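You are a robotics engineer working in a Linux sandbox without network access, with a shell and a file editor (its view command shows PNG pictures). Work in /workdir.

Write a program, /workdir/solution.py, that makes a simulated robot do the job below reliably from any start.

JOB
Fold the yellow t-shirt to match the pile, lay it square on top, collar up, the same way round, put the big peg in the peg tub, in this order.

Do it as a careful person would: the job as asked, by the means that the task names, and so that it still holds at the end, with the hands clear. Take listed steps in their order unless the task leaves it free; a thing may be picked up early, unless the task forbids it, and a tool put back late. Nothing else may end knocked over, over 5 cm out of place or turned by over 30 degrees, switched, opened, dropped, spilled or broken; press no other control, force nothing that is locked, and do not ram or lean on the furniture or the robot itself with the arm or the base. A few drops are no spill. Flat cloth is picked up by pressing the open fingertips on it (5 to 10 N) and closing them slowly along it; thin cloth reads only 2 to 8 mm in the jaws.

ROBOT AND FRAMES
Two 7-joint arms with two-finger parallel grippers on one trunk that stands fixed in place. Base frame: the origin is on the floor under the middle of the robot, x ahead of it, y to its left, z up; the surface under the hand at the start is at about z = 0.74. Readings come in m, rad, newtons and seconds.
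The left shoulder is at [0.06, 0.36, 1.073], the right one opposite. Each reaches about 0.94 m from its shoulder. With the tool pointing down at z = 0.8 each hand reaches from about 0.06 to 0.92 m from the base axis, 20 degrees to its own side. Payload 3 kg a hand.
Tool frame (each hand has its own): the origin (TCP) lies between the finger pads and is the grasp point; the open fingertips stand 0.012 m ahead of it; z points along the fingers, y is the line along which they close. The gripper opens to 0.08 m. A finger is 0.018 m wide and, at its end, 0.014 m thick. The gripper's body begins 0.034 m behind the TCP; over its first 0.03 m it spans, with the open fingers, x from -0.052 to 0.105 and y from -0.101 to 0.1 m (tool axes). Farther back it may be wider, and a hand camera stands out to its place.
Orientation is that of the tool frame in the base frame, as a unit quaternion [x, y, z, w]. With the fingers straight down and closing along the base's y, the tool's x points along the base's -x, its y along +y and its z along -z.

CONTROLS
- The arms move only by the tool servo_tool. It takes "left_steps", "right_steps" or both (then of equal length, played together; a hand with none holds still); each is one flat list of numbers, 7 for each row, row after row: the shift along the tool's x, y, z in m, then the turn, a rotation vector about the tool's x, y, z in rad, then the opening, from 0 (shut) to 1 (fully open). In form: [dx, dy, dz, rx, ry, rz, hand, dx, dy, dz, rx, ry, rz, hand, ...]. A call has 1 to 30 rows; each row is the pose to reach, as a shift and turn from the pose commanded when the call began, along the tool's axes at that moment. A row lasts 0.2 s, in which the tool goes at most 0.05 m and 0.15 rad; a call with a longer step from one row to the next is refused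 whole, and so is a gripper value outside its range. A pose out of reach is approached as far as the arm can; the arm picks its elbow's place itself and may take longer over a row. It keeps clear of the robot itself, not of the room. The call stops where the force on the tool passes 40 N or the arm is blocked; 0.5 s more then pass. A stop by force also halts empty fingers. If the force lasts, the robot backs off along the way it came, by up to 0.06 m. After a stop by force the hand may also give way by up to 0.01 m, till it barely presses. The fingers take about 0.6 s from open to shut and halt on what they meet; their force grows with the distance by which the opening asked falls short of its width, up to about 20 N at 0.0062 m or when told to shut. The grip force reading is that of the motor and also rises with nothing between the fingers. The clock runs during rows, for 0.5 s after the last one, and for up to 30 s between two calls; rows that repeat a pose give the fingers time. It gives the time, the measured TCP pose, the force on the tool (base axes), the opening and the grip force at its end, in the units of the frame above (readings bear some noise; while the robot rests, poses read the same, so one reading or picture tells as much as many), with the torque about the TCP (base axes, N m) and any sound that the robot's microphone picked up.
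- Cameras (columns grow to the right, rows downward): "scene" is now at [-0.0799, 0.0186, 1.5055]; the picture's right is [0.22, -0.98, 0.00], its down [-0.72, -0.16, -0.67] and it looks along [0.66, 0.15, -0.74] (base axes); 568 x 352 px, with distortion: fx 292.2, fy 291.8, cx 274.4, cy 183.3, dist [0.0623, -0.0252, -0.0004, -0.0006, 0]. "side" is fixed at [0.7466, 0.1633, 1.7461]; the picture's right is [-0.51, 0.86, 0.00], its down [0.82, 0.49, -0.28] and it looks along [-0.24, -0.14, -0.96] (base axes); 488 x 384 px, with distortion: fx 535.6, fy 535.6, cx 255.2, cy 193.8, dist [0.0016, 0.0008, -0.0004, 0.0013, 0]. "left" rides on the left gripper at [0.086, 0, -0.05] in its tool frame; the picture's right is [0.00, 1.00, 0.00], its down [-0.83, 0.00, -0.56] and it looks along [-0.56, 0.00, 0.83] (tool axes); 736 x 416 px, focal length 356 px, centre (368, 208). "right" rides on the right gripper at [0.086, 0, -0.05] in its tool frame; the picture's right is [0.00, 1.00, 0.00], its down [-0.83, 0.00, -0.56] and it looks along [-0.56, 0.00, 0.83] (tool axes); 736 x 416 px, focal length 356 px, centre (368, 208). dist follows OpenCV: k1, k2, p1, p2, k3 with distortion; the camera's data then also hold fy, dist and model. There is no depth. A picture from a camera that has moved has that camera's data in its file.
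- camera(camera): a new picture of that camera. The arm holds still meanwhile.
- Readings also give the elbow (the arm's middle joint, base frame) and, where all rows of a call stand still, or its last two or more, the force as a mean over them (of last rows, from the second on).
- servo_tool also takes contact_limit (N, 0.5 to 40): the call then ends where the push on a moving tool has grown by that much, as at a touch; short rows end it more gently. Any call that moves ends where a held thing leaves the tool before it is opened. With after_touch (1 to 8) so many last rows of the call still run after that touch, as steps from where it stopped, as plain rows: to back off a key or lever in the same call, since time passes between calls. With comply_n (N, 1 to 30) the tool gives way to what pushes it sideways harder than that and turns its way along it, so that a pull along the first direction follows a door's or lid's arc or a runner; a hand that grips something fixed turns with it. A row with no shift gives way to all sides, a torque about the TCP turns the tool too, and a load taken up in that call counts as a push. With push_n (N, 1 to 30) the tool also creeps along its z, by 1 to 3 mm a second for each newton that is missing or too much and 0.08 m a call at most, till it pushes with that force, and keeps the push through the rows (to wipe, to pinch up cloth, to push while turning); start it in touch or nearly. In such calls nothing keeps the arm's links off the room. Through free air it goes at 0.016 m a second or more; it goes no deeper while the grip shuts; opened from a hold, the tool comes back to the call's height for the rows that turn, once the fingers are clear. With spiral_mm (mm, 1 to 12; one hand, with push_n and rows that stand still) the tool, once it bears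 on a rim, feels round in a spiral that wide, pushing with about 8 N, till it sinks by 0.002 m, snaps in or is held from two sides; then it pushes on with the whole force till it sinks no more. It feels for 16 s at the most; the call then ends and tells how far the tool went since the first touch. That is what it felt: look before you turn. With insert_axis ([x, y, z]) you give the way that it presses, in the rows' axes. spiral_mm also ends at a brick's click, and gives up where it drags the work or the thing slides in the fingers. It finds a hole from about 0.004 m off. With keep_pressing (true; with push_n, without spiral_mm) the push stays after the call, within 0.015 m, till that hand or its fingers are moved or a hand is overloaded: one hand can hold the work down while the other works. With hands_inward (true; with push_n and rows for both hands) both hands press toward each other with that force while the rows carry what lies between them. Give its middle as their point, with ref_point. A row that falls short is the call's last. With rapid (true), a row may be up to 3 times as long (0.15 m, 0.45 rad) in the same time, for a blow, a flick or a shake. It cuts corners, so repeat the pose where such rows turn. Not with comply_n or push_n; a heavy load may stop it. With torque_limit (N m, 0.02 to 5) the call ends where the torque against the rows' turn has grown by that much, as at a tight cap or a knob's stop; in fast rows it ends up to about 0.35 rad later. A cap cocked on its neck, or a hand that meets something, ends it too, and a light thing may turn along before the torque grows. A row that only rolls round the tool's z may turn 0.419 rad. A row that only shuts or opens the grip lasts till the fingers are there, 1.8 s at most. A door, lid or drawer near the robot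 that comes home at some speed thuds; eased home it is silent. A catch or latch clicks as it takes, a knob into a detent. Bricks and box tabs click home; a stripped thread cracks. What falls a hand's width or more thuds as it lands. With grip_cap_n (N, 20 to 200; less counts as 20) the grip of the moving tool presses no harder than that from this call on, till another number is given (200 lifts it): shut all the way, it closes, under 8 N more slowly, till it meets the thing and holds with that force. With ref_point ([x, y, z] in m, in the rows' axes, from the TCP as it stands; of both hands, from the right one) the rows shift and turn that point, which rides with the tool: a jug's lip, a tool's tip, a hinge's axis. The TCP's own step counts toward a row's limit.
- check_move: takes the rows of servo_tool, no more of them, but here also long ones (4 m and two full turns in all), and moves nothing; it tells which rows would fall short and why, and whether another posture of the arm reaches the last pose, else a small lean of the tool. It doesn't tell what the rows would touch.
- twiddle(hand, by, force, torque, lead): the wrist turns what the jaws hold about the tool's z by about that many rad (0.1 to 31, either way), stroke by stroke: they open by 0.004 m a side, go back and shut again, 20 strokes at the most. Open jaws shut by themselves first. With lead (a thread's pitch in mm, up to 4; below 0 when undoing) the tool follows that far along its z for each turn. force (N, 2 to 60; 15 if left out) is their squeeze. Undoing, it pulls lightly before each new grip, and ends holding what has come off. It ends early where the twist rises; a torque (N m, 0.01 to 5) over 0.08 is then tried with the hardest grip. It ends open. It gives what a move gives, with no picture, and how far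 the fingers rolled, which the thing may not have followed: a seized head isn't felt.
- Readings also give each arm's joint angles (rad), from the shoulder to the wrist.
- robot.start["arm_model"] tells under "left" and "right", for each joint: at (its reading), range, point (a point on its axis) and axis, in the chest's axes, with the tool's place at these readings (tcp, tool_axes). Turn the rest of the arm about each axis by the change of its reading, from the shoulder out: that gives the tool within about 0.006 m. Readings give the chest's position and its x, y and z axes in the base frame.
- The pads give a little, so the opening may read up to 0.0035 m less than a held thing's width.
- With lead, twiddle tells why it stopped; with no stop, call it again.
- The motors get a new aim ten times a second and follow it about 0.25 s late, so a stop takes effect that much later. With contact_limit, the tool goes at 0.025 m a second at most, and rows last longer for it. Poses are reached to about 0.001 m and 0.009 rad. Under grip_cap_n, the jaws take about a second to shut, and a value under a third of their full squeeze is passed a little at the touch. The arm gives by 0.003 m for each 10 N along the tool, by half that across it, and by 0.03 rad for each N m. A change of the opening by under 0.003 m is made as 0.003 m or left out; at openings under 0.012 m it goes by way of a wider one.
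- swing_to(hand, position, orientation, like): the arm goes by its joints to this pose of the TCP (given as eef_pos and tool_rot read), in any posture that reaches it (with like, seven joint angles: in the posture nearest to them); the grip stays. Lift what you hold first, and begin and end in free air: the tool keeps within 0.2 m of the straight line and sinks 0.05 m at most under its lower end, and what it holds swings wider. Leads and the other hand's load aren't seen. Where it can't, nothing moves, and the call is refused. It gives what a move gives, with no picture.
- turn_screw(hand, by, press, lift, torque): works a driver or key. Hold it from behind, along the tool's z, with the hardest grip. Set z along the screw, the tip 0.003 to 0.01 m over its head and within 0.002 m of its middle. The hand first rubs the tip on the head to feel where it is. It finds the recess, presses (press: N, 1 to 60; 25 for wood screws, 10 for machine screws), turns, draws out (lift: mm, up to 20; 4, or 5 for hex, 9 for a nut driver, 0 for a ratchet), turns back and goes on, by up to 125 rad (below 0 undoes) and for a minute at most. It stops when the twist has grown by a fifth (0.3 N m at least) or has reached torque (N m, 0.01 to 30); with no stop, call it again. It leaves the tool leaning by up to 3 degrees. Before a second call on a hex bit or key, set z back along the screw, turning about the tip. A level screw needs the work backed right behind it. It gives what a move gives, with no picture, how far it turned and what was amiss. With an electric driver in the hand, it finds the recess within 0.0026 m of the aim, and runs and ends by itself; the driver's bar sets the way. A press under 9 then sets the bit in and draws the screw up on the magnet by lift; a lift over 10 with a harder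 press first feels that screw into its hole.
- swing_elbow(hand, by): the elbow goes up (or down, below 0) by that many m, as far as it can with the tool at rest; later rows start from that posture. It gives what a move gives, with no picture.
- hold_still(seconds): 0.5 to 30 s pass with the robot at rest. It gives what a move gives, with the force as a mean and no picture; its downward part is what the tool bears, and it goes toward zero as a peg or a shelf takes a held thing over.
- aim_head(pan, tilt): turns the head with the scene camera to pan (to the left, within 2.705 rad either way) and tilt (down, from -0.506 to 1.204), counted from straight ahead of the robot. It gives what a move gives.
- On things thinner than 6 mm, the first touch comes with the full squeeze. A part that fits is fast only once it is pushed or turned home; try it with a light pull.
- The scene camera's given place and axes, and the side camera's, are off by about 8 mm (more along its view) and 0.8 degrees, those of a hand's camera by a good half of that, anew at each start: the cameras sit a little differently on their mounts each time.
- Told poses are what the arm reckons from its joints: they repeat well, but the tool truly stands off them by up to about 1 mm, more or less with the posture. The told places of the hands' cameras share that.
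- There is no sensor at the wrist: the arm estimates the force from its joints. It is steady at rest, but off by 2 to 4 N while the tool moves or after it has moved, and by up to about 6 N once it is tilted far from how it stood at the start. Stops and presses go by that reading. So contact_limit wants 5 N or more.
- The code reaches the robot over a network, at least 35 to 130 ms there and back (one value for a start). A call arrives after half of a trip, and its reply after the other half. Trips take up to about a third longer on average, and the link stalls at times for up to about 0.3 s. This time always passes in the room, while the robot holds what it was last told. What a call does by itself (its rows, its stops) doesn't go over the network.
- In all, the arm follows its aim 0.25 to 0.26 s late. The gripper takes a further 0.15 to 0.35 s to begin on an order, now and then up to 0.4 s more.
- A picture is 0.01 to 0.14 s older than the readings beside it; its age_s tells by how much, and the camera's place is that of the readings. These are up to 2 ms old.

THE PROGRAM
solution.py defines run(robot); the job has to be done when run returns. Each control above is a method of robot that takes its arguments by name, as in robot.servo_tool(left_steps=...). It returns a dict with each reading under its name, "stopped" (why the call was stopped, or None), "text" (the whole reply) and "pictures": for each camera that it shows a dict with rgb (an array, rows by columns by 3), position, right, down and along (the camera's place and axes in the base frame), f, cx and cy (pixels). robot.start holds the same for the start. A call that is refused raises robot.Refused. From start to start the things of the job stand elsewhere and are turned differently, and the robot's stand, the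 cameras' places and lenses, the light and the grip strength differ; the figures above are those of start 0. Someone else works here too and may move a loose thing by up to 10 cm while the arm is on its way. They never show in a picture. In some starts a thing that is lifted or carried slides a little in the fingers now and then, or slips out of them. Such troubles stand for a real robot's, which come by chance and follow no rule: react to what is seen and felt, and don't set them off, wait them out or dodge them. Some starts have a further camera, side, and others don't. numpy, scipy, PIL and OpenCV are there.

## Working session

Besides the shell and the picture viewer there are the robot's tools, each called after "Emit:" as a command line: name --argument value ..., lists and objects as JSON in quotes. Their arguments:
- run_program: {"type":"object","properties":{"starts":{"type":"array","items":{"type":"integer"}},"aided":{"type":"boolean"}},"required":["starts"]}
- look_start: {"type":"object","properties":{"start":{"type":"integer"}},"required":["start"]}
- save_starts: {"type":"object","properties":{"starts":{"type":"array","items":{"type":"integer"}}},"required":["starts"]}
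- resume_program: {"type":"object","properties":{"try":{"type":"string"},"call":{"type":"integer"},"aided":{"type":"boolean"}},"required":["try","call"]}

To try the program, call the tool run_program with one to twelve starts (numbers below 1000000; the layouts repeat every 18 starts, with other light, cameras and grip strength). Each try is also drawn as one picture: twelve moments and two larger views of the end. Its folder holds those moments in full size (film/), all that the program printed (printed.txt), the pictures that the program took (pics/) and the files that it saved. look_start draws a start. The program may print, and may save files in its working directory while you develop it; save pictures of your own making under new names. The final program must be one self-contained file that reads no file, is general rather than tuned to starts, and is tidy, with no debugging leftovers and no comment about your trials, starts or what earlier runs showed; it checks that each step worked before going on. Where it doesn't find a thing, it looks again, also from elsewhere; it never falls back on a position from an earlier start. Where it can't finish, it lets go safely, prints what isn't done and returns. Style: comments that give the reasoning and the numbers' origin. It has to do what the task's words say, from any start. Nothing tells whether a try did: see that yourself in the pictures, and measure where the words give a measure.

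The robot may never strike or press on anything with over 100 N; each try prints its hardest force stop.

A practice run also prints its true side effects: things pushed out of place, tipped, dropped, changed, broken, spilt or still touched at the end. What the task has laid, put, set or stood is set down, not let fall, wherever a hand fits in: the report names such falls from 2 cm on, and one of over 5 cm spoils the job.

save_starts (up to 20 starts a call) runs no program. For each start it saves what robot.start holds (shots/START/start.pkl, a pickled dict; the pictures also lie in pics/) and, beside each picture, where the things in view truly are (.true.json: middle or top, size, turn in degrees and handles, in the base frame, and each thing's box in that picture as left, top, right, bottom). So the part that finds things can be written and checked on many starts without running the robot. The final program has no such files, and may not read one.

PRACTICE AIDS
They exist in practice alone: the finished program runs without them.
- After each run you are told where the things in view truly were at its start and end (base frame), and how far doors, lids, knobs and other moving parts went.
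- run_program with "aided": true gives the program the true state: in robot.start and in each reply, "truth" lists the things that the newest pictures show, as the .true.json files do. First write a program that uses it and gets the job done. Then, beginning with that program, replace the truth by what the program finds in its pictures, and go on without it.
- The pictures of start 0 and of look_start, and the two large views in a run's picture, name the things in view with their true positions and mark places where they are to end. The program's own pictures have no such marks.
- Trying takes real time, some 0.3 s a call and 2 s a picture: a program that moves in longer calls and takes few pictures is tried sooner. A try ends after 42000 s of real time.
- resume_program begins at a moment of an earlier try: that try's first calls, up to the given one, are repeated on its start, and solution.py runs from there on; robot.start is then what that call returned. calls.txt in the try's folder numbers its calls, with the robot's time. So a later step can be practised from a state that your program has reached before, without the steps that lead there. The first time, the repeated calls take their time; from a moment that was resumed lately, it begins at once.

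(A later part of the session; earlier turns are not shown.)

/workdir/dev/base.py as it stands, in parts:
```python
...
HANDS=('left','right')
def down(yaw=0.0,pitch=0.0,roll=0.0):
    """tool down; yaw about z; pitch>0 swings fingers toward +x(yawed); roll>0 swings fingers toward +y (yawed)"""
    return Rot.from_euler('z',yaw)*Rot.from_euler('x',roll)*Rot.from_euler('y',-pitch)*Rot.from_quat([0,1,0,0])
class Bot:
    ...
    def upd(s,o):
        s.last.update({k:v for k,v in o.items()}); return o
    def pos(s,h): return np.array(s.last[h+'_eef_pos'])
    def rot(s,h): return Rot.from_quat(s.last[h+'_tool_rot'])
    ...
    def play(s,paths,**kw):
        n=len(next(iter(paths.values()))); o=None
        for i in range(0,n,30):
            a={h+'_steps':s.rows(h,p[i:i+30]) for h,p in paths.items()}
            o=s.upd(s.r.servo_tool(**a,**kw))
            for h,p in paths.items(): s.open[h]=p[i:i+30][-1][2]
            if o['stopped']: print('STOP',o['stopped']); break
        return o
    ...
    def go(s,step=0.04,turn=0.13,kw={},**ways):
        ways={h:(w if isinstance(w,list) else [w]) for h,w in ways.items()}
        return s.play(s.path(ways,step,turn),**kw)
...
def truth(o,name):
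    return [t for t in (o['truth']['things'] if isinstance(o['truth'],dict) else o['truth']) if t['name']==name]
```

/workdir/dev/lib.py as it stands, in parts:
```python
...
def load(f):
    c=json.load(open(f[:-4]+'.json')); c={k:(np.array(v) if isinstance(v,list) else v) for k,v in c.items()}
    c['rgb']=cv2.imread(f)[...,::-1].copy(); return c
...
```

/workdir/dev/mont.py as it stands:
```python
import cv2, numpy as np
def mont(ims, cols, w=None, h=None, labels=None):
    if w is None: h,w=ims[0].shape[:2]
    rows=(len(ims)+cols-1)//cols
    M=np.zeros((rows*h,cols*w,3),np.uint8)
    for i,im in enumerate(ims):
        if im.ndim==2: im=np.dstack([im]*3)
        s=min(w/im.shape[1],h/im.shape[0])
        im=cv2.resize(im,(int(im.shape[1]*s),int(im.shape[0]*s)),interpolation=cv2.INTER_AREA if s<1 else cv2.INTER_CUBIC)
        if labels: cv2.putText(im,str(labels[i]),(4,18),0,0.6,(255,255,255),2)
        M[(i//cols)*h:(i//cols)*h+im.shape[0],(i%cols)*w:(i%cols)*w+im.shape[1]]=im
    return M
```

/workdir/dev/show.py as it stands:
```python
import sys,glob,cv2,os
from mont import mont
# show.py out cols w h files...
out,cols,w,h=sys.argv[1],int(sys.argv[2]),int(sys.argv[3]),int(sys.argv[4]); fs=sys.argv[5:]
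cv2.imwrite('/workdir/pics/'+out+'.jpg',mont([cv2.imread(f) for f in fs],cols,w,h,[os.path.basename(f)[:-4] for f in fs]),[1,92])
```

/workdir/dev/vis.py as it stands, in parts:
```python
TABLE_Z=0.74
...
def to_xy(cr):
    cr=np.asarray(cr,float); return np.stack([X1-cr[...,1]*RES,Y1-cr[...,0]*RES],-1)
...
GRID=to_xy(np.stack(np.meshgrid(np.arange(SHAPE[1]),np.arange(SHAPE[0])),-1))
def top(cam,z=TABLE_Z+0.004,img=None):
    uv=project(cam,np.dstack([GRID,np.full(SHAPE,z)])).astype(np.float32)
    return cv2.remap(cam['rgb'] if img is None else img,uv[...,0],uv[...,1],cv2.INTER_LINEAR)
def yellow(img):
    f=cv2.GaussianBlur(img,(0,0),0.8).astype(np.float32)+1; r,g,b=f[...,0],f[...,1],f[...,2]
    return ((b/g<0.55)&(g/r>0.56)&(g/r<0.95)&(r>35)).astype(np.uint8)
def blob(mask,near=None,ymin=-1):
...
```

Emit:
run_program --starts '[0,4,9,12]' --aided true

```text
start 0: the program ran to its end; ended at 30 s after 19 calls; force stops 0; side effects: school tee is still touched; picture: runs/005_start0/film.png
truly, at the start (base frame, m): yellow t-shirt middle [0.519, 0.344, 0.762], its own corners (two of the hem, then the upper outer ends) [[0.47, 0.318, 0.743], [0.523, 0.35, 0.742], [0.555, 0.283, 0.741], [0.47, 0.456, 0.742]], the middle of its top edge [0.563, 0.381, 0.742], 22% lying open; big peg middle [0.694, -0.053, 0.748], turned -11.0 degrees; peg tub top [0.65, -0.256, 0.744], turned 26.0 degrees; peg tub middle [0.65, -0.256, 0.765], turned 26.0 degrees; folded yellow t-shirt middle [0.41, -0.269, 0.771], turned -92.0 degrees; folded yellow t-shirt middle [0.409, -0.28, 0.75], turned -95.0 degrees
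truly, at the end (base frame, m): yellow t-shirt middle [0.462, -0.069, 0.935], its own corners (two of the hem, then the upper outer ends) [[0.574, -0.096, 0.943], [0.54, -0.012, 1.11], [0.502, -0.169, 0.94], [0.361, -0.154, 0.774]], the middle of its top edge [0.503, -0.109, 0.778], 20% lying open; big peg middle [0.694, -0.053, 0.748], turned -11.0 degrees; peg tub top [0.65, -0.256, 0.744], turned 26.0 degrees
pinch t=7.5 l p=[0.4718 0.4522 0.7549] F=[-0.7  0.1  8.9] o=0.0019 g=14.5 | r p=[ 0.4503 -0.2499  0.9999] F=[-0.6  1.7 -0.8] o=0.0800 g=0.0 | None
[  89]
up t=11.6 l p=[0.5003 0.1212 1.4005] F=[-0.1  1.8  1.8] o=0.0018 g=14.0 | r p=[ 0.4502 -0.2495  1.0001] F=[ 0.4  0.7 -0.1] o=0.0800 g=0.0 | None
[ 180]    T  {'own_corners': [[0.539, 0.145, 1.038], [0.49, 0.068, 0.887], [0.549, 0.172, 0.919], [0.497, 0.125, 1.38]], 'neck': [0.463, 0.125, 1.143], 'lies_open': 0.15}
laid t=14.6 l p=[0.5041 0.4498 1.0485] F=[-0.3 -0.3  1.6] o=0.0018 g=13.5 | r p=[ 4.992e-01 -4.000e-04  9.499e-01] F=[1.8 0.2 1.3] o=0.0357 g=0.0 | None
[ 233]    T  {'own_corners': [[0.481, 0.365, 0.749], [0.565, 0.184, 0.742], [0.461, 0.282, 0.741], [0.503, 0.45, 1.028]], 'neck': [0.506, 0.379, 0.805], 'lies_open': 0.24}
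[ 233] tip [0.572 0.198] [-0.06675166  0.99776962]
pinch t=26.1 l p=[0.5041 0.4502 1.0482] F=[-0.2 -0.4  1.9] o=0.0018 g=13.3 | r p=[0.5713 0.2216 0.7559] F=[0.3 1.2 7. ] o=0.0077 g=3.4 | None
[ 477]
[ 482]    T  {'own_corners': [[0.481, 0.365, 0.749], [0.579, 0.185, 0.741], [0.461, 0.282, 0.741], [0.502, 0.451, 1.027]], 'neck': [0.509, 0.379, 0.804], 'lies_open': 0.24}
both t=29.2 l p=[0.5011 0.545  1.1498] F=[  0.1 -14.    1.7] o=0.0022 g=14.7 | r p=[0.498  0.0053 1.1466] F=[ 0.8 17.3  0.2] o=0.0046 g=19.9 | None
[ 541]    T  {'own_corners': [[0.483, 0.176, 1.015], [0.526, 0.006, 1.103], [0.531, 0.126, 0.896], [0.502, 0.542, 1.128]], 'neck': [0.518, 0.354, 0.97], 'lies_open': 0.18}
STOP stopped in row 3 (left hand): the held thing left the tool; the commanded pose is now the measured one
both t=30.1 l p=[0.4995 0.566  1.1506] F=[0.8 0.9 1. ] o=0.0000 g=6.5 | r p=[ 0.5    -0.0153  1.1479] F=[-1.2  2.  -1.3] o=0.0041 g=19.8 | stopped in row 3 (left hand): the held thing left the tool; the commanded pose is now the measured one
[ 563]    T  {'own_corners': [[0.57, -0.124, 0.959], [0.54, -0.015, 1.11], [0.492, -0.184, 0.959], [0.336, -0.157, 0.77]], 'neck': [0.494, -0.127, 0.778], 'lies_open': 0.21}

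start 4: the program ran to its end; ended at 27 s after 19 calls; force stops 0; side effects: school tee is still touched; picture: runs/005_start4/film.png
truly, at the start (base frame, m): yellow t-shirt middle [0.474, 0.211, 0.762], its own corners (two of the hem, then the upper outer ends) [[0.423, 0.189, 0.743], [0.479, 0.216, 0.742], [0.505, 0.147, 0.741], [0.435, 0.327, 0.742]], the middle of its top edge [0.522, 0.244, 0.742], 22% lying open; big peg middle [0.657, -0.204, 0.748], turned 100.0 degrees; peg tub top [0.68, -0.42, 0.744], turned -90.0 degrees; folded yellow t-shirt middle [0.46, -0.277, 0.771], turned -85.0 degrees; folded yellow t-shirt middle [0.462, -0.282, 0.75], turned -87.0 degrees; peg tub middle [0.68, -0.42, 0.765], turned -90.0 degrees
truly, at the end (base frame, m): yellow t-shirt middle [0.528, 0.563, 0.869], its own corners (two of the hem, then the upper outer ends) [[0.43, 0.582, 0.792], [0.517, 0.644, 0.75], [0.563, 0.634, 0.758], [0.496, 0.582, 1.133]], the middle of its top edge [0.512, 0.601, 0.888], 14% lying open; big peg middle [0.657, -0.204, 0.748], turned 100.0 degrees; peg tub top [0.68, -0.42, 0.744], turned -90.0 degrees
pinch t=8.2 l p=[0.4365 0.3232 0.7548] F=[-0.4 -0.8  7.1] o=0.0017 g=31.0 | r p=[ 0.4501 -0.2502  0.9999] F=[-0.1  0.2  2. ] o=0.0801 g=0.2 | None
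[ 105]
up t=12.1 l p=[0.4987 0.1204 1.3978] F=[-1.6  1.   0. ] o=0.0015 g=30.7 | r p=[ 0.4502 -0.2499  0.9999] F=[ 0.  -0.9  1.9] o=0.0801 g=0.1 | None
[ 210]    T  {'own_corners': [[0.558, 0.088, 1.038], [0.468, 0.095, 0.883], [0.582, 0.11, 0.919], [0.497, 0.124, 1.377]], 'neck': [0.492, 0.17, 1.144], 'lies_open': 0.15}
laid t=15.9 l p=[0.5015 0.4482 1.0504] F=[-0.4 -0.2 -0.3] o=0.0015 g=31.0 | r p=[4.997e-01 1.000e-04 9.503e-01] F=[-0.5 -0.7  1.4] o=0.0360 g=0.1 | None
[ 281]    T  {'own_corners': [[0.541, 0.342, 0.747], [0.402, 0.255, 0.742], [0.569, 0.276, 0.741], [0.499, 0.452, 1.03]], 'neck': [0.515, 0.456, 0.791], 'lies_open': 0.26}
[ 281] tip [0.548 0.214] [-0.29214741  0.9563733 ]
pinch t=21.8 l p=[0.5017 0.4484 1.0501] F=[-1.5  0.1 -0.8] o=0.0015 g=31.5 | r p=[0.5418 0.2346 0.7578] F=[-1.6 -1.   6.8] o=0.0022 g=21.9 | None
[ 411]
[ 416]    T  {'own_corners': [[0.54, 0.342, 0.748], [0.409, 0.249, 0.742], [0.568, 0.276, 0.741], [0.499, 0.452, 1.03]], 'neck': [0.516, 0.455, 0.791], 'lies_open': 0.25}
STOP stopped in row 10 (right hand): the held thing left the tool; the commanded pose is now the measured one
both t=24.6 l p=[0.4997 0.55   1.1501] F=[ 0.   0.6 -1.5] o=0.0014 g=31.0 | r p=[ 0.5009 -0.0013  1.1479] F=[-0.1 -1.9  1. ] o=0.0000 g=8.9 | stopped in row 10 (right hand): the held thing left the tool; the commanded pose is now the measured one
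[ 479]    T  {'own_corners': [[0.47, 0.773, 0.902], [0.533, 0.762, 0.735], [0.586, 0.762, 0.768], [0.496, 0.554, 1.131]], 'neck': [0.561, 0.659, 0.932], 'lies_open': 0.2}
both t=26.6 l p=[0.4998 0.5757 1.1501] F=[-0.7 -0.8 -0.3] o=0.0014 g=30.8 | r p=[ 0.5002 -0.0245  1.1501] F=[-1.1  0.5  0.4] o=0.0000 g=9.1 | None
[ 510]    T  {'own_corners': [[0.429, 0.582, 0.792], [0.517, 0.644, 0.75], [0.563, 0.634, 0.758], [0.496, 0.582, 1.133]], 'neck': [0.512, 0.601, 0.888], 'lies_open': 0.14}

start 9: the program ran to its end; ended at 32 s after 19 calls; force stops 0; side effects: school tee is still touched; picture: runs/005_start9/film.png
truly, at the start (base frame, m): yellow t-shirt middle [0.433, 0.315, 0.762], its own corners (two of the hem, then the upper outer ends) [[0.382, 0.292, 0.743], [0.437, 0.32, 0.742], [0.464, 0.252, 0.741], [0.39, 0.43, 0.742]], the middle of its top edge [0.479, 0.349, 0.742], 22% lying open; big peg middle [0.616, -0.028, 0.748], turned 124.0 degrees; peg tub top [0.58, -0.37, 0.744], turned -90.0 degrees; peg tub middle [0.58, -0.37, 0.765], turned -90.0 degrees; folded yellow t-shirt middle [0.402, -0.166, 0.771], turned -103.0 degrees; folded yellow t-shirt middle [0.399, -0.176, 0.75], turned -106.0 degrees
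truly, at the end (base frame, m): yellow t-shirt middle [0.505, 0.229, 1.093], its own corners (two of the hem, then the upper outer ends) [[0.46, 0.196, 1.017], [0.523, -0.029, 1.081], [0.537, 0.118, 0.941], [0.502, 0.566, 1.131]], the middle of its top edge [0.529, 0.347, 1.005], 24% lying open; big peg middle [0.616, -0.028, 0.748], turned 124.0 degrees; peg tub top [0.58, -0.37, 0.744], turned -90.0 degrees; folded yellow t-shirt middle [0.402, -0.166, 0.771], turned -103.0 degrees; folded yellow t-shirt middle [0.399, -0.176, 0.75], turned -106.0 degrees
pinch t=7.8 l p=[0.3921 0.4263 0.7545] F=[-1.3 -0.2 14.4] o=0.0023 g=26.2 | r p=[ 0.4498 -0.2504  1.0001] F=[-0.4  0.  -0.7] o=0.0800 g=0.0 | None
[  98]
up t=12.0 l p=[0.4995 0.1176 1.397 ] F=[ 1.5 -0.4 -2.3] o=0.0023 g=25.7 | r p=[ 0.45   -0.2505  1.0001] F=[-0.3  0.5 -0.9] o=0.0800 g=0.0 | None
[ 203]    T  {'own_corners': [[0.56, 0.119, 1.038], [0.478, 0.059, 0.886], [0.553, 0.149, 0.923], [0.493, 0.118, 1.382]], 'neck': [0.467, 0.113, 1.152], 'lies_open': 0.14}
laid t=15.8 l p=[0.4982 0.4494 1.0506] F=[ 1.1 -0.2 -0.7] o=0.0023 g=25.5 | r p=[ 5.001e-01 -6.000e-04  9.500e-01] F=[-1.4  0.3 -1.4] o=0.0360 g=0.1 | None
[ 281]    T  {'own_corners': [[0.529, 0.341, 0.746], [0.407, 0.208, 0.742], [0.557, 0.28, 0.741], [0.492, 0.45, 1.035]], 'neck': [0.488, 0.479, 0.803], 'lies_open': 0.28}
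[ 281] tip [0.476 0.216] [-0.05750113  0.99834544]
pinch t=27.3 l p=[0.4977 0.4489 1.0503] F=[ 2.1 -1.8  0.8] o=0.0023 g=25.7 | r p=[0.4751 0.2395 0.7549] F=[-0.8  0.1  8. ] o=0.0039 g=22.8 | None
[ 474]
[ 478]    T  {'own_corners': [[0.529, 0.341, 0.746], [0.422, 0.211, 0.742], [0.557, 0.28, 0.741], [0.491, 0.45, 1.035]], 'neck': [0.486, 0.477, 0.803], 'lies_open': 0.26}
both t=30.4 l p=[0.5017 0.5456 1.1496] F=[ -2.  -15.9  -1.7] o=0.0031 g=27.9 | r p=[0.4995 0.0055 1.1474] F=[ 0.3 15.6 -1.6] o=0.0038 g=23.0 | None
[ 538]    T  {'own_corners': [[0.46, 0.201, 0.996], [0.525, -0.013, 1.078], [0.542, 0.121, 0.912], [0.497, 0.548, 1.132]], 'neck': [0.521, 0.35, 0.976], 'lies_open': 0.23}
both t=31.8 l p=[0.5006 0.5659 1.1503] F=[ -1.5 -35.8   0.9] o=0.0040 g=28.8 | r p=[ 0.4974 -0.0173  1.1515] F=[ 0.6 36.1 -1.4] o=0.0053 g=26.8 | None
[ 563]    T  {'own_corners': [[0.46, 0.196, 1.017], [0.523, -0.029, 1.081], [0.537, 0.118, 0.941], [0.502, 0.566, 1.131]], 'neck': [0.53, 0.347, 1.005], 'lies_open': 0.24}

start 12: the program ran to its end; ended at 27 s after 19 calls; force stops 0; side effects: school tee is still touched; picture: runs/005_start12/film.png
truly, at the start (base frame, m): yellow t-shirt middle [0.428, 0.203, 0.762], its own corners (two of the hem, then the upper outer ends) [[0.377, 0.181, 0.743], [0.433, 0.208, 0.742], [0.459, 0.139, 0.741], [0.389, 0.319, 0.742]], the middle of its top edge [0.476, 0.236, 0.742], 22% lying open; big peg middle [0.618, -0.071, 0.748], turned 5.0 degrees; peg tub top [0.58, -0.37, 0.744], turned -90.0 degrees; folded yellow t-shirt middle [0.37, -0.244, 0.771], turned -87.0 degrees; peg tub middle [0.58, -0.37, 0.765], turned -90.0 degrees; folded yellow t-shirt middle [0.37, -0.251, 0.75], turned -90.0 degrees
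truly, at the end (base frame, m): yellow t-shirt middle [0.504, 0.274, 1.077], its own corners (two of the hem, then the upper outer ends) [[0.465, 0.216, 1.017], [0.483, 0.015, 1.094], [0.526, 0.157, 0.914], [0.495, 0.572, 1.137]], the middle of its top edge [0.523, 0.399, 0.973], 21% lying open; big peg middle [0.618, -0.071, 0.748], turned 5.0 degrees; peg tub top [0.58, -0.37, 0.744], turned -90.0 degrees
pinch t=8.4 l p=[0.3906 0.3151 0.7542] F=[-2.3  0.7  6.8] o=0.0018 g=30.9 | r p=[ 0.4497 -0.2501  1.    ] F=[-1.2 -0.1  0.3] o=0.0799 g=0.1 | None
[ 111]
up t=12.4 l p=[0.4981 0.1184 1.3971] F=[-0.8  0.8 -0.5] o=0.0018 g=31.3 | r p=[ 0.45   -0.2503  0.9999] F=[-1.5 -0.1 -0.1] o=0.0799 g=0.0 | None
[ 206]    T  {'own_corners': [[0.491, 0.193, 1.039], [0.515, 0.077, 0.881], [0.545, 0.12, 0.926], [0.492, 0.119, 1.384]], 'neck': [0.501, 0.158, 1.152], 'lies_open': 0.14}
laid t=16.2 l p=[0.4999 0.4487 1.0509] F=[-0.1  1.2  0.5] o=0.0018 g=31.3 | r p=[ 4.993e-01 -6.000e-04  9.509e-01] F=[-1.1 -0.3 -1.2] o=0.0360 g=0.1 | None
[ 290]    T  {'own_corners': [[0.504, 0.394, 0.741], [0.541, 0.171, 0.742], [0.543, 0.28, 0.741], [0.494, 0.449, 1.037]], 'neck': [0.509, 0.441, 0.803], 'lies_open': 0.24}
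[ 290] tip [0.544 0.17 ] [-0.36919089  0.92935358]
pinch t=23.1 l p=[0.4997 0.4483 1.0509] F=[0.  1.7 0.2] o=0.0018 g=30.8 | r p=[0.5374 0.1925 0.7554] F=[-1.1  0.3  6.3] o=0.0022 g=20.0 | None
[ 439]
[ 444]    T  {'own_corners': [[0.504, 0.394, 0.741], [0.535, 0.172, 0.743], [0.543, 0.28, 0.741], [0.494, 0.448, 1.037]], 'neck': [0.509, 0.44, 0.803], 'lies_open': 0.23}
both t=25.9 l p=[0.4999 0.5492 1.15  ] F=[ 0.6 -4.6 -2.4] o=0.0022 g=31.0 | r p=[0.5011 0.0022 1.1475] F=[-1.1  4.8 -1.2] o=0.0022 g=20.2 | None
[ 493]    T  {'own_corners': [[0.456, 0.217, 0.993], [0.503, 0.007, 1.121], [0.529, 0.157, 0.886], [0.494, 0.549, 1.136]], 'neck': [0.536, 0.397, 0.956], 'lies_open': 0.24}
both t=27.1 l p=[0.5013 0.5716 1.15  ] F=[ -0.7 -13.7   0.5] o=0.0022 g=30.9 | r p=[ 0.4984 -0.022   1.1501] F=[-0.6 12.6 -1.2] o=0.0029 g=21.9 | None
[ 512]    T  {'own_corners': [[0.466, 0.216, 1.016], [0.484, 0.015, 1.094], [0.525, 0.158, 0.913], [0.495, 0.572, 1.137]], 'neck': [0.523, 0.398, 0.973], 'lies_open': 0.2}
```

```bash
cd /workdir; for s in 0 9; do ls runs/005_start$s/pics/*.png | grep -v /000_ | xargs -n1 basename | tr '\n' ' '; echo; done; cat runs/005_start9/calls.txt | tr '\n' ';'; python3 dev/show.py m 4 480 290 $(ls runs/005_start9/pics/*.png runs/005_start12/pics/*.png | grep -v /000_)
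```

```text
003_left.png 006_left.png 008_scene.png 010_scene.png 011_right.png 013_right.png 016_right.png 017_scene.png 019_scene.png 021_scene.png 
003_left.png 006_left.png 008_scene.png 010_scene.png 011_right.png 013_right.png 016_right.png 017_scene.png 019_scene.png 021_scene.png 
1 1.2 s aim_head;2 4.2 s servo_tool;3 4.2 s camera;4 7.8 s servo_tool;5 7.9 s camera;6 12.0 s servo_tool;7 12.1 s camera;8 15.8 s servo_tool;9 15.8 s camera;10 15.9 s camera;11 19.9 s servo_tool;12 19.9 s camera;13 27.3 s servo_tool;14 27.4 s camera;15 27.4 s camera;16 30.4 s servo_tool;17 30.5 s camera;18 31.8 s servo_tool;19 31.9 s camera;
```

View /workdir/pics/m.jpg

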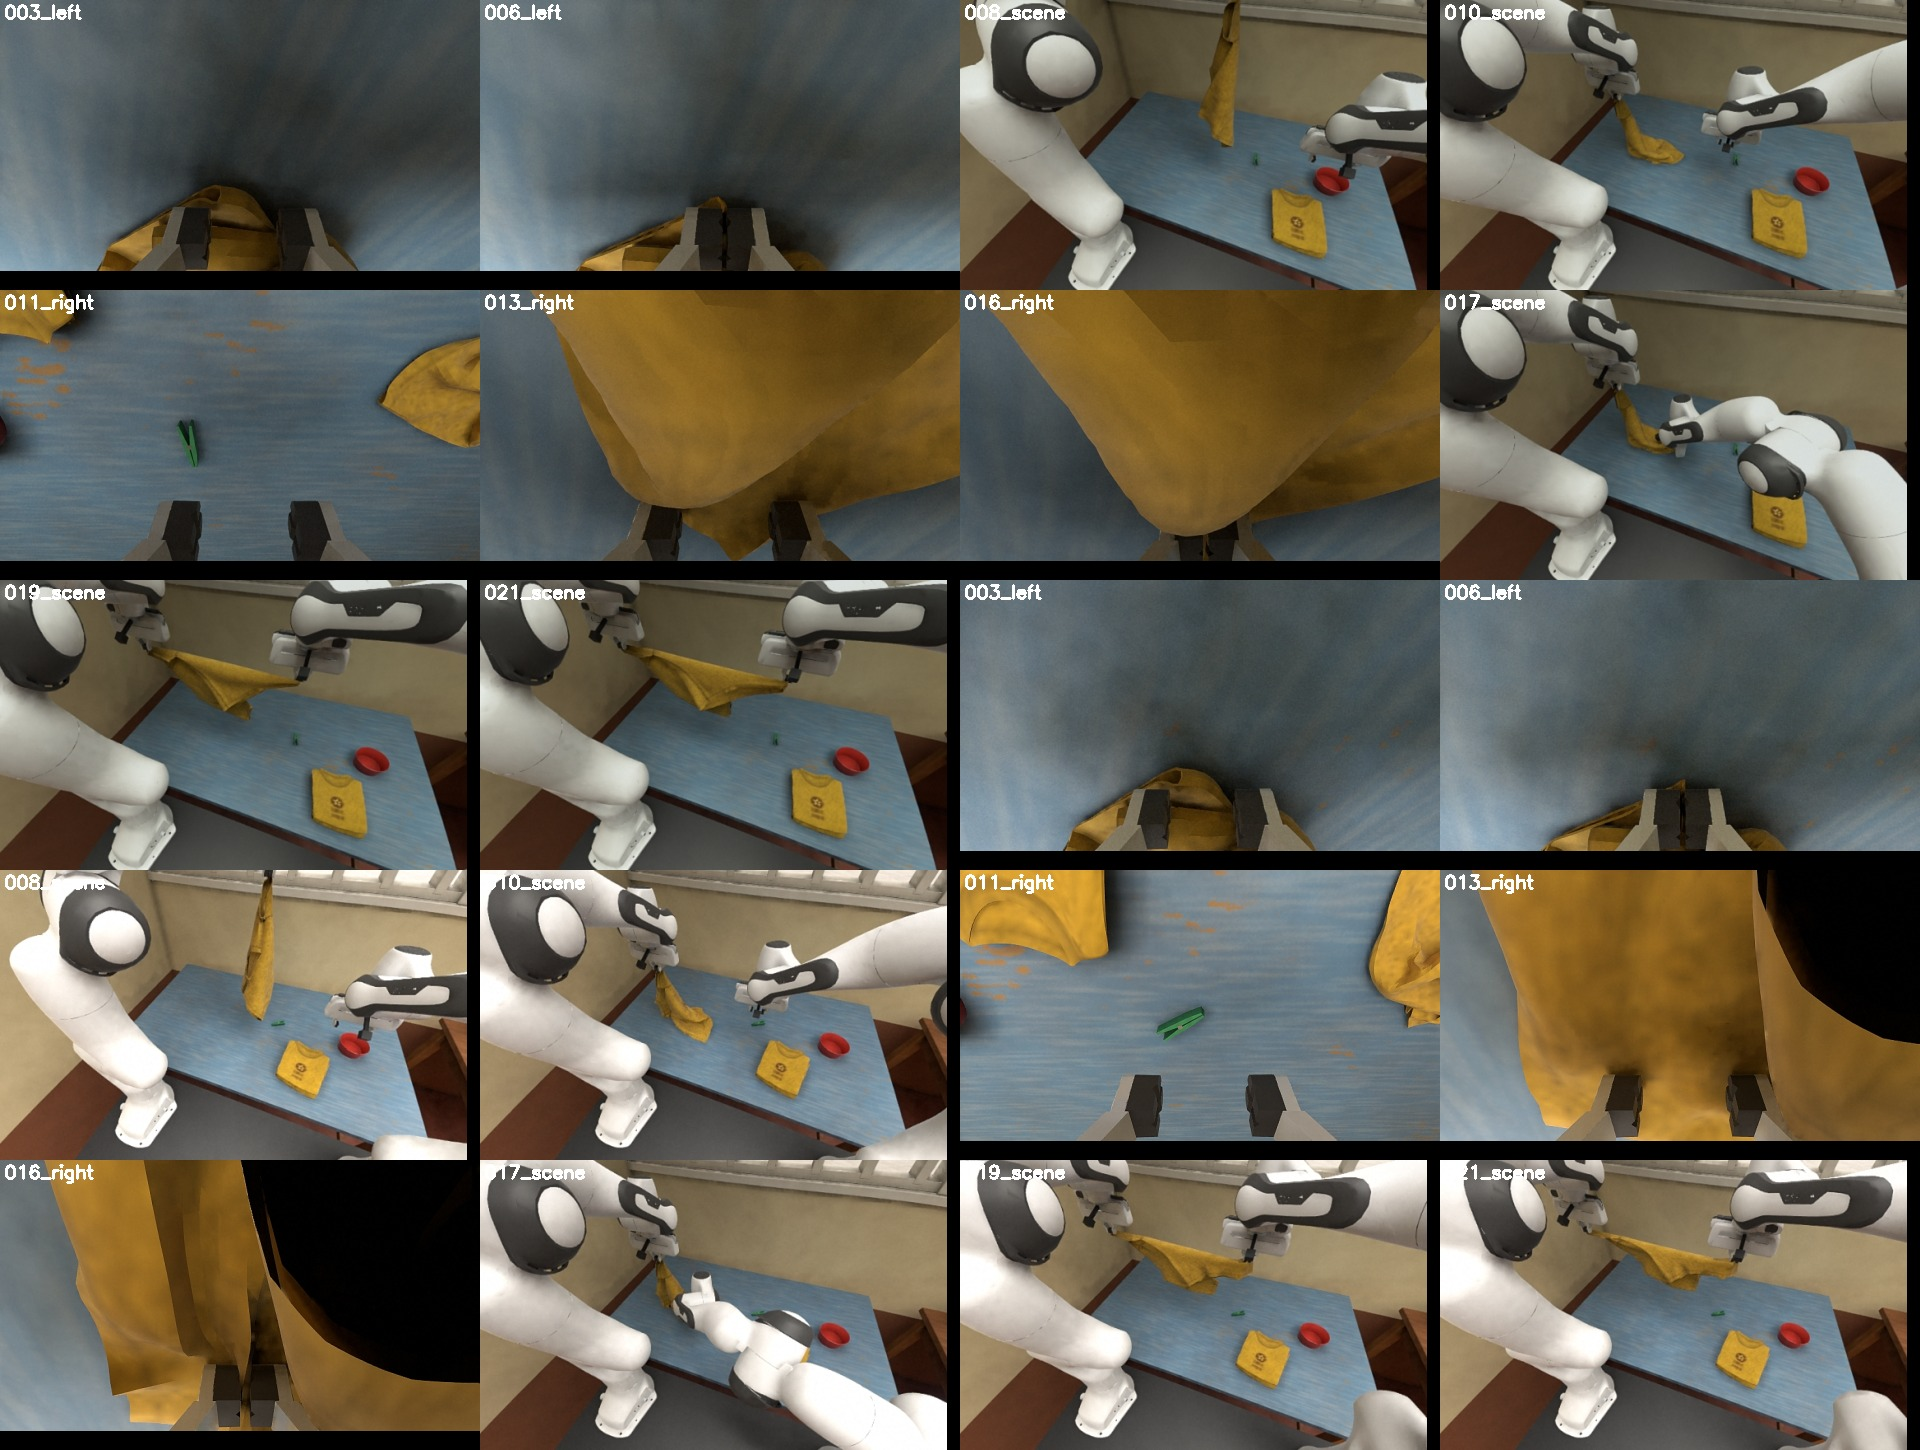

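```bash
cd /workdir; cat > dev/ops.py <<'E'
import os
T0=time.time(); LOG=open('log.txt','a'); START=int(os.getcwd().split('start')[-1].split('_')[0])
def log(*a): print('[%4.0f]'%(time.time()-T0),*a,file=LOG,flush=True)
def show(s,tag=''):
    L=s.last
    log(tag,'t=%.1f'%L['time_s'],*['%s %s F%s o%.1f g%.0f |'%(h[0],np.round(L[h+'_eef_pos'],3),np.round(L[h+'_force']),1000*L[h+'_opening'],L[h+'_gripper_force']) for h in HANDS],(L.get('stopped') or '')[:70])
Bot.show=show
def st(o,tag=''):
    t=truth(o,'yellow t-shirt') if 'truth' in o else None
    if t: log('   T',tag,t[0]['own_corners'],t[0]['neck'],t[0]['lies_open'],t[0].get('top_z'),{k:v for k,v in t[0].items() if k not in ('own_corners','neck','lies_open','top_z','name','centre','corners','box')} or '')
    return t[0] if t else None
def unit(v): v=np.asarray(v,float); return v/np.linalg.norm(v)
def P(xy,z): return np.array([xy[0],xy[1],z])
SH={'left':np.array([0.06,0.36]),'right':np.array([0.06,-0.36])}; SG={'left':1,'right':-1}
def facing(h,xy,u,flip=True):
    """yaw that has the camera look along u, within the wrist's range"""
    d=np.asarray(xy[:2])-SH[h]; mid=np.arctan2(d[1],d[0])-SG[h]*0.785
    a=(np.arctan2(u[1],u[0])-mid+np.pi)%(2*np.pi)-np.pi
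    if flip and abs(a)>2.2: a-=np.sign(a)*np.pi
    return mid+a
def orient(h,xy,yaw,extra=0.0):
    d=np.asarray(xy[:2])-SH[h]; r=np.linalg.norm(d); t=np.clip((r-0.765)/0.19,0,0.75)+extra
    return Rot.from_rotvec(t*np.array([d[1],-d[0],0])/r)*down(yaw)
def pinch(b,hands,n_close=1,push=7,wait=2):
    paths={}
    for h in hands:
        p,R,o=b.pos(h),b.rot(h),b.open[h]
        paths[h]=[(p,R,v) for v in [o]*wait+[o*(1-(i+1)/n_close) for i in range(n_close)]]
    b.play(paths,push_n=push); b.show('pinch')
def snap(b,c='scene',tag=''):
    o=b.r.camera(camera=c); t=st(o,tag)
    if t: b.truth=t
    return o['pictures'][c]
def tip_of(pts,score):
    tip=pts[np.argmax(score)]; u=unit(pts[np.linalg.norm(pts-tip,axis=1)<0.04].mean(0)-tip); log('tip',tip,u.round(2)); return tip,u
def table_box(cam):
    f=cv2.GaussianBlur(top(cam,TABLE_Z),(0,0),2).astype(np.float32)+1
    m=blob(((f[...,2]/f[...,0]>0.88)&(f.sum(2)>90)&(f.sum(2)<480)).astype(np.uint8)); 
    rows=np.where(m.sum(1)>200)[0]; cols=np.where(m.sum(0)>130)[0]
    (x1,y1),(x0,y0)=to_xy([[cols[0],rows[0]],[cols[-1],rows[-1]]]); return x0,x1,y0,y1
def taut(b,lim=5,most=0.10):
    l,r=b.pos('left'),b.pos('right'); d=unit(l-r)*most
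    b.go(left=(l+d,),right=(r-d,),step=0.005,kw=dict(contact_limit=lim)); b.show('taut')
    return np.linalg.norm(b.pos('left')-b.pos('right'))
E
cat > dev/e4.py <<'E'
def run(robot):
    b=Bot(robot); S=truth(robot.start,'yellow t-shirt')[0]; V=START%3
    b.upd(robot.aim_head(pan=0.35,tilt=0.85)); x0,x1,y0,y1=table_box(robot.start['pictures']['scene']); log('table',x0,x1,y0,y1)
    yc=y1-0.43; x=x0+0.22; nc=[1,2,1][V]
    c=np.array(S['own_corners'][3][:2]); u=unit(np.array(S['centre'][:2])-c)
    p=c+0.008*u; R=orient('left',p,facing('left',p,u)); RL=down(-np.pi/2); RR=down(np.pi/2)
    b.go(left=[(P(p,0.85),R,0.4),(P(p,0.759),None,None)],right=[([x,yc-0.35,0.98],RR,0.55),(None,)],step=0.048)
    pinch(b,['left'],nc); snap(b,'left')
    b.go(left=[(P(p,0.95),),([x,yc-0.2,1.31],RL),([x,yc-0.12,1.23],),([x,yc+0.1,1.03],),([x,yc+0.26,0.86],)],step=0.048); b.show('laid'); snap(b)
    b.go(right=([x,yc-0.22,0.92],),step=0.048)
    pts=GRID[blob(yellow(top(snap(b,'right'))),[x,yc])>0]; pts=pts[pts[:,1]<yc+0.1]
    tip,u=tip_of(pts,np.linalg.norm(pts-b.pos('left')[:2],axis=1))
    p=tip+0.02*u; R=orient('right',p,facing('right',p,u))
    b.go(right=[(P(p,0.80),R),(P(p,0.758),)],step=0.048); pinch(b,['right'],nc); snap(b,'right')
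    D=np.linalg.norm(b.pos('left')-b.pos('right')); log('D',D); xs=x0+0.36
    b.go(left=([xs,yc+D/2,1.05],RL),right=([xs,yc-D/2,1.05],orient('right',[xs,yc-D/2],np.pi/2)),step=0.048); b.show('both')
    D=taut(b)-0.02; log('D',D); snap(b)
    def both(x,z,D): return dict(left=([x,yc+D/2,z],RL),right=([x,yc-D/2,z],orient('right',[x,yc-D/2],np.pi/2)))
    def ways(*w): return {h:[k[h] for k in w] for h in HANDS}
    b.go(**ways(both(xs-0.04,1.0,D),both(x0+0.05,0.775,D)),step=0.048); b.show('diag laid'); snap(b)
    q=b.pos('right')
    b.go(right=[(q,None,0.55),(q,),(q+[0,-0.02,0.06],),([x0+0.2,yc-0.2,0.98],RR)],step=0.048); snap(b)
    pts=GRID[blob(yellow(top(snap(b,'right'))),[x0+0.12,yc])>0]
    tip,u=tip_of(pts,np.linalg.norm(pts-b.pos('left')[:2],axis=1)*(pts[:,0]>pts[:,0].max()-0.06))
    p=tip+0.02*u; R=orient('right',p,facing('right',p,u))
    b.go(right=[(P(p,0.82),R),(P(p,0.758),)],step=0.048); pinch(b,['right'],nc); snap(b,'right')
    D=np.linalg.norm(b.pos('left')-b.pos('right')); log('D',D); xs=min(x0+0.48,0.74); yc-=0.04
    b.go(**ways(both(xs-0.15,1.0,D),both(xs,1.17,D)),step=0.048); b.show('both')
    D=taut(b)-0.02; log('D',D); snap(b)
    b.go(**ways(both(xs-0.06,1.09,D),both(x0+0.17,0.84,D),both(x0+0.09,0.765,D)),step=0.048); b.show('laid'); snap(b); snap(b,'left')
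    b.go(left=[(None,None,0.5),(None,),(b.pos('left')+[0,0.01,0.05],),([x0+0.3,yc+0.05,1.25],down(0,-0.6),1)],right=[(None,None,0.5),(None,),(b.pos('right')+[0,-0.01,0.05],),([x0+0.2,-0.25,1.1],)],step=0.048)
    snap(b); snap(b,'left'); b.show('end')
E
sed -i "s/if o\['stopped'\]: print('STOP',o\['stopped'\]); break/if o['stopped']: break/" dev/base.py
cat dev/base.py dev/vis.py dev/ops.py dev/e4.py > solution.py
cd dev; mkdir -p /tmp/x_start0; cd /tmp/x_start0; python3 -c "
exec(open('/workdir/solution.py').read())
for i in range(18): print(i,np.round(table_box(pickle.load(open(f'/workdir/shots/{i}/start.pkl','rb'))['pictures']['scene']),3))
"; (sleep 200; top -b -n 2 -d 5 | tail -25 > /tmp/top.txt) > /dev/null 2>&1 &
```

```text
0 [ 0.248  1.05  -0.538  0.774]
1 [ 0.27   1.048 -0.6    0.678]
2 [ 0.296  1.088 -0.664  0.642]
3 [ 0.198  0.97  -0.694  0.59 ]
4 [ 0.292  1.092 -0.644  0.662]
5 [ 0.336  1.12  -0.546  0.742]
6 [ 0.284  1.076 -0.494  0.816]
7 [ 0.278  1.062 -0.6    0.702]
8 [ 0.234  1.008 -0.684  0.6  ]
9 [ 0.204  0.98  -0.572  0.712]
10 [ 0.23   1.042 -0.466  0.87 ]
11 [ 0.244  1.034 -0.692  0.61 ]
12 [ 0.18   0.972 -0.606  0.7  ]
13 [ 0.258  1.072 -0.54   0.786]
14 [ 0.19   0.974 -0.504  0.794]
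15 [ 0.2    0.974 -0.608  0.69 ]
16 [ 0.188  0.964 -0.612  0.668]
17 [ 0.328  1.1   -0.53   0.76 ]
```

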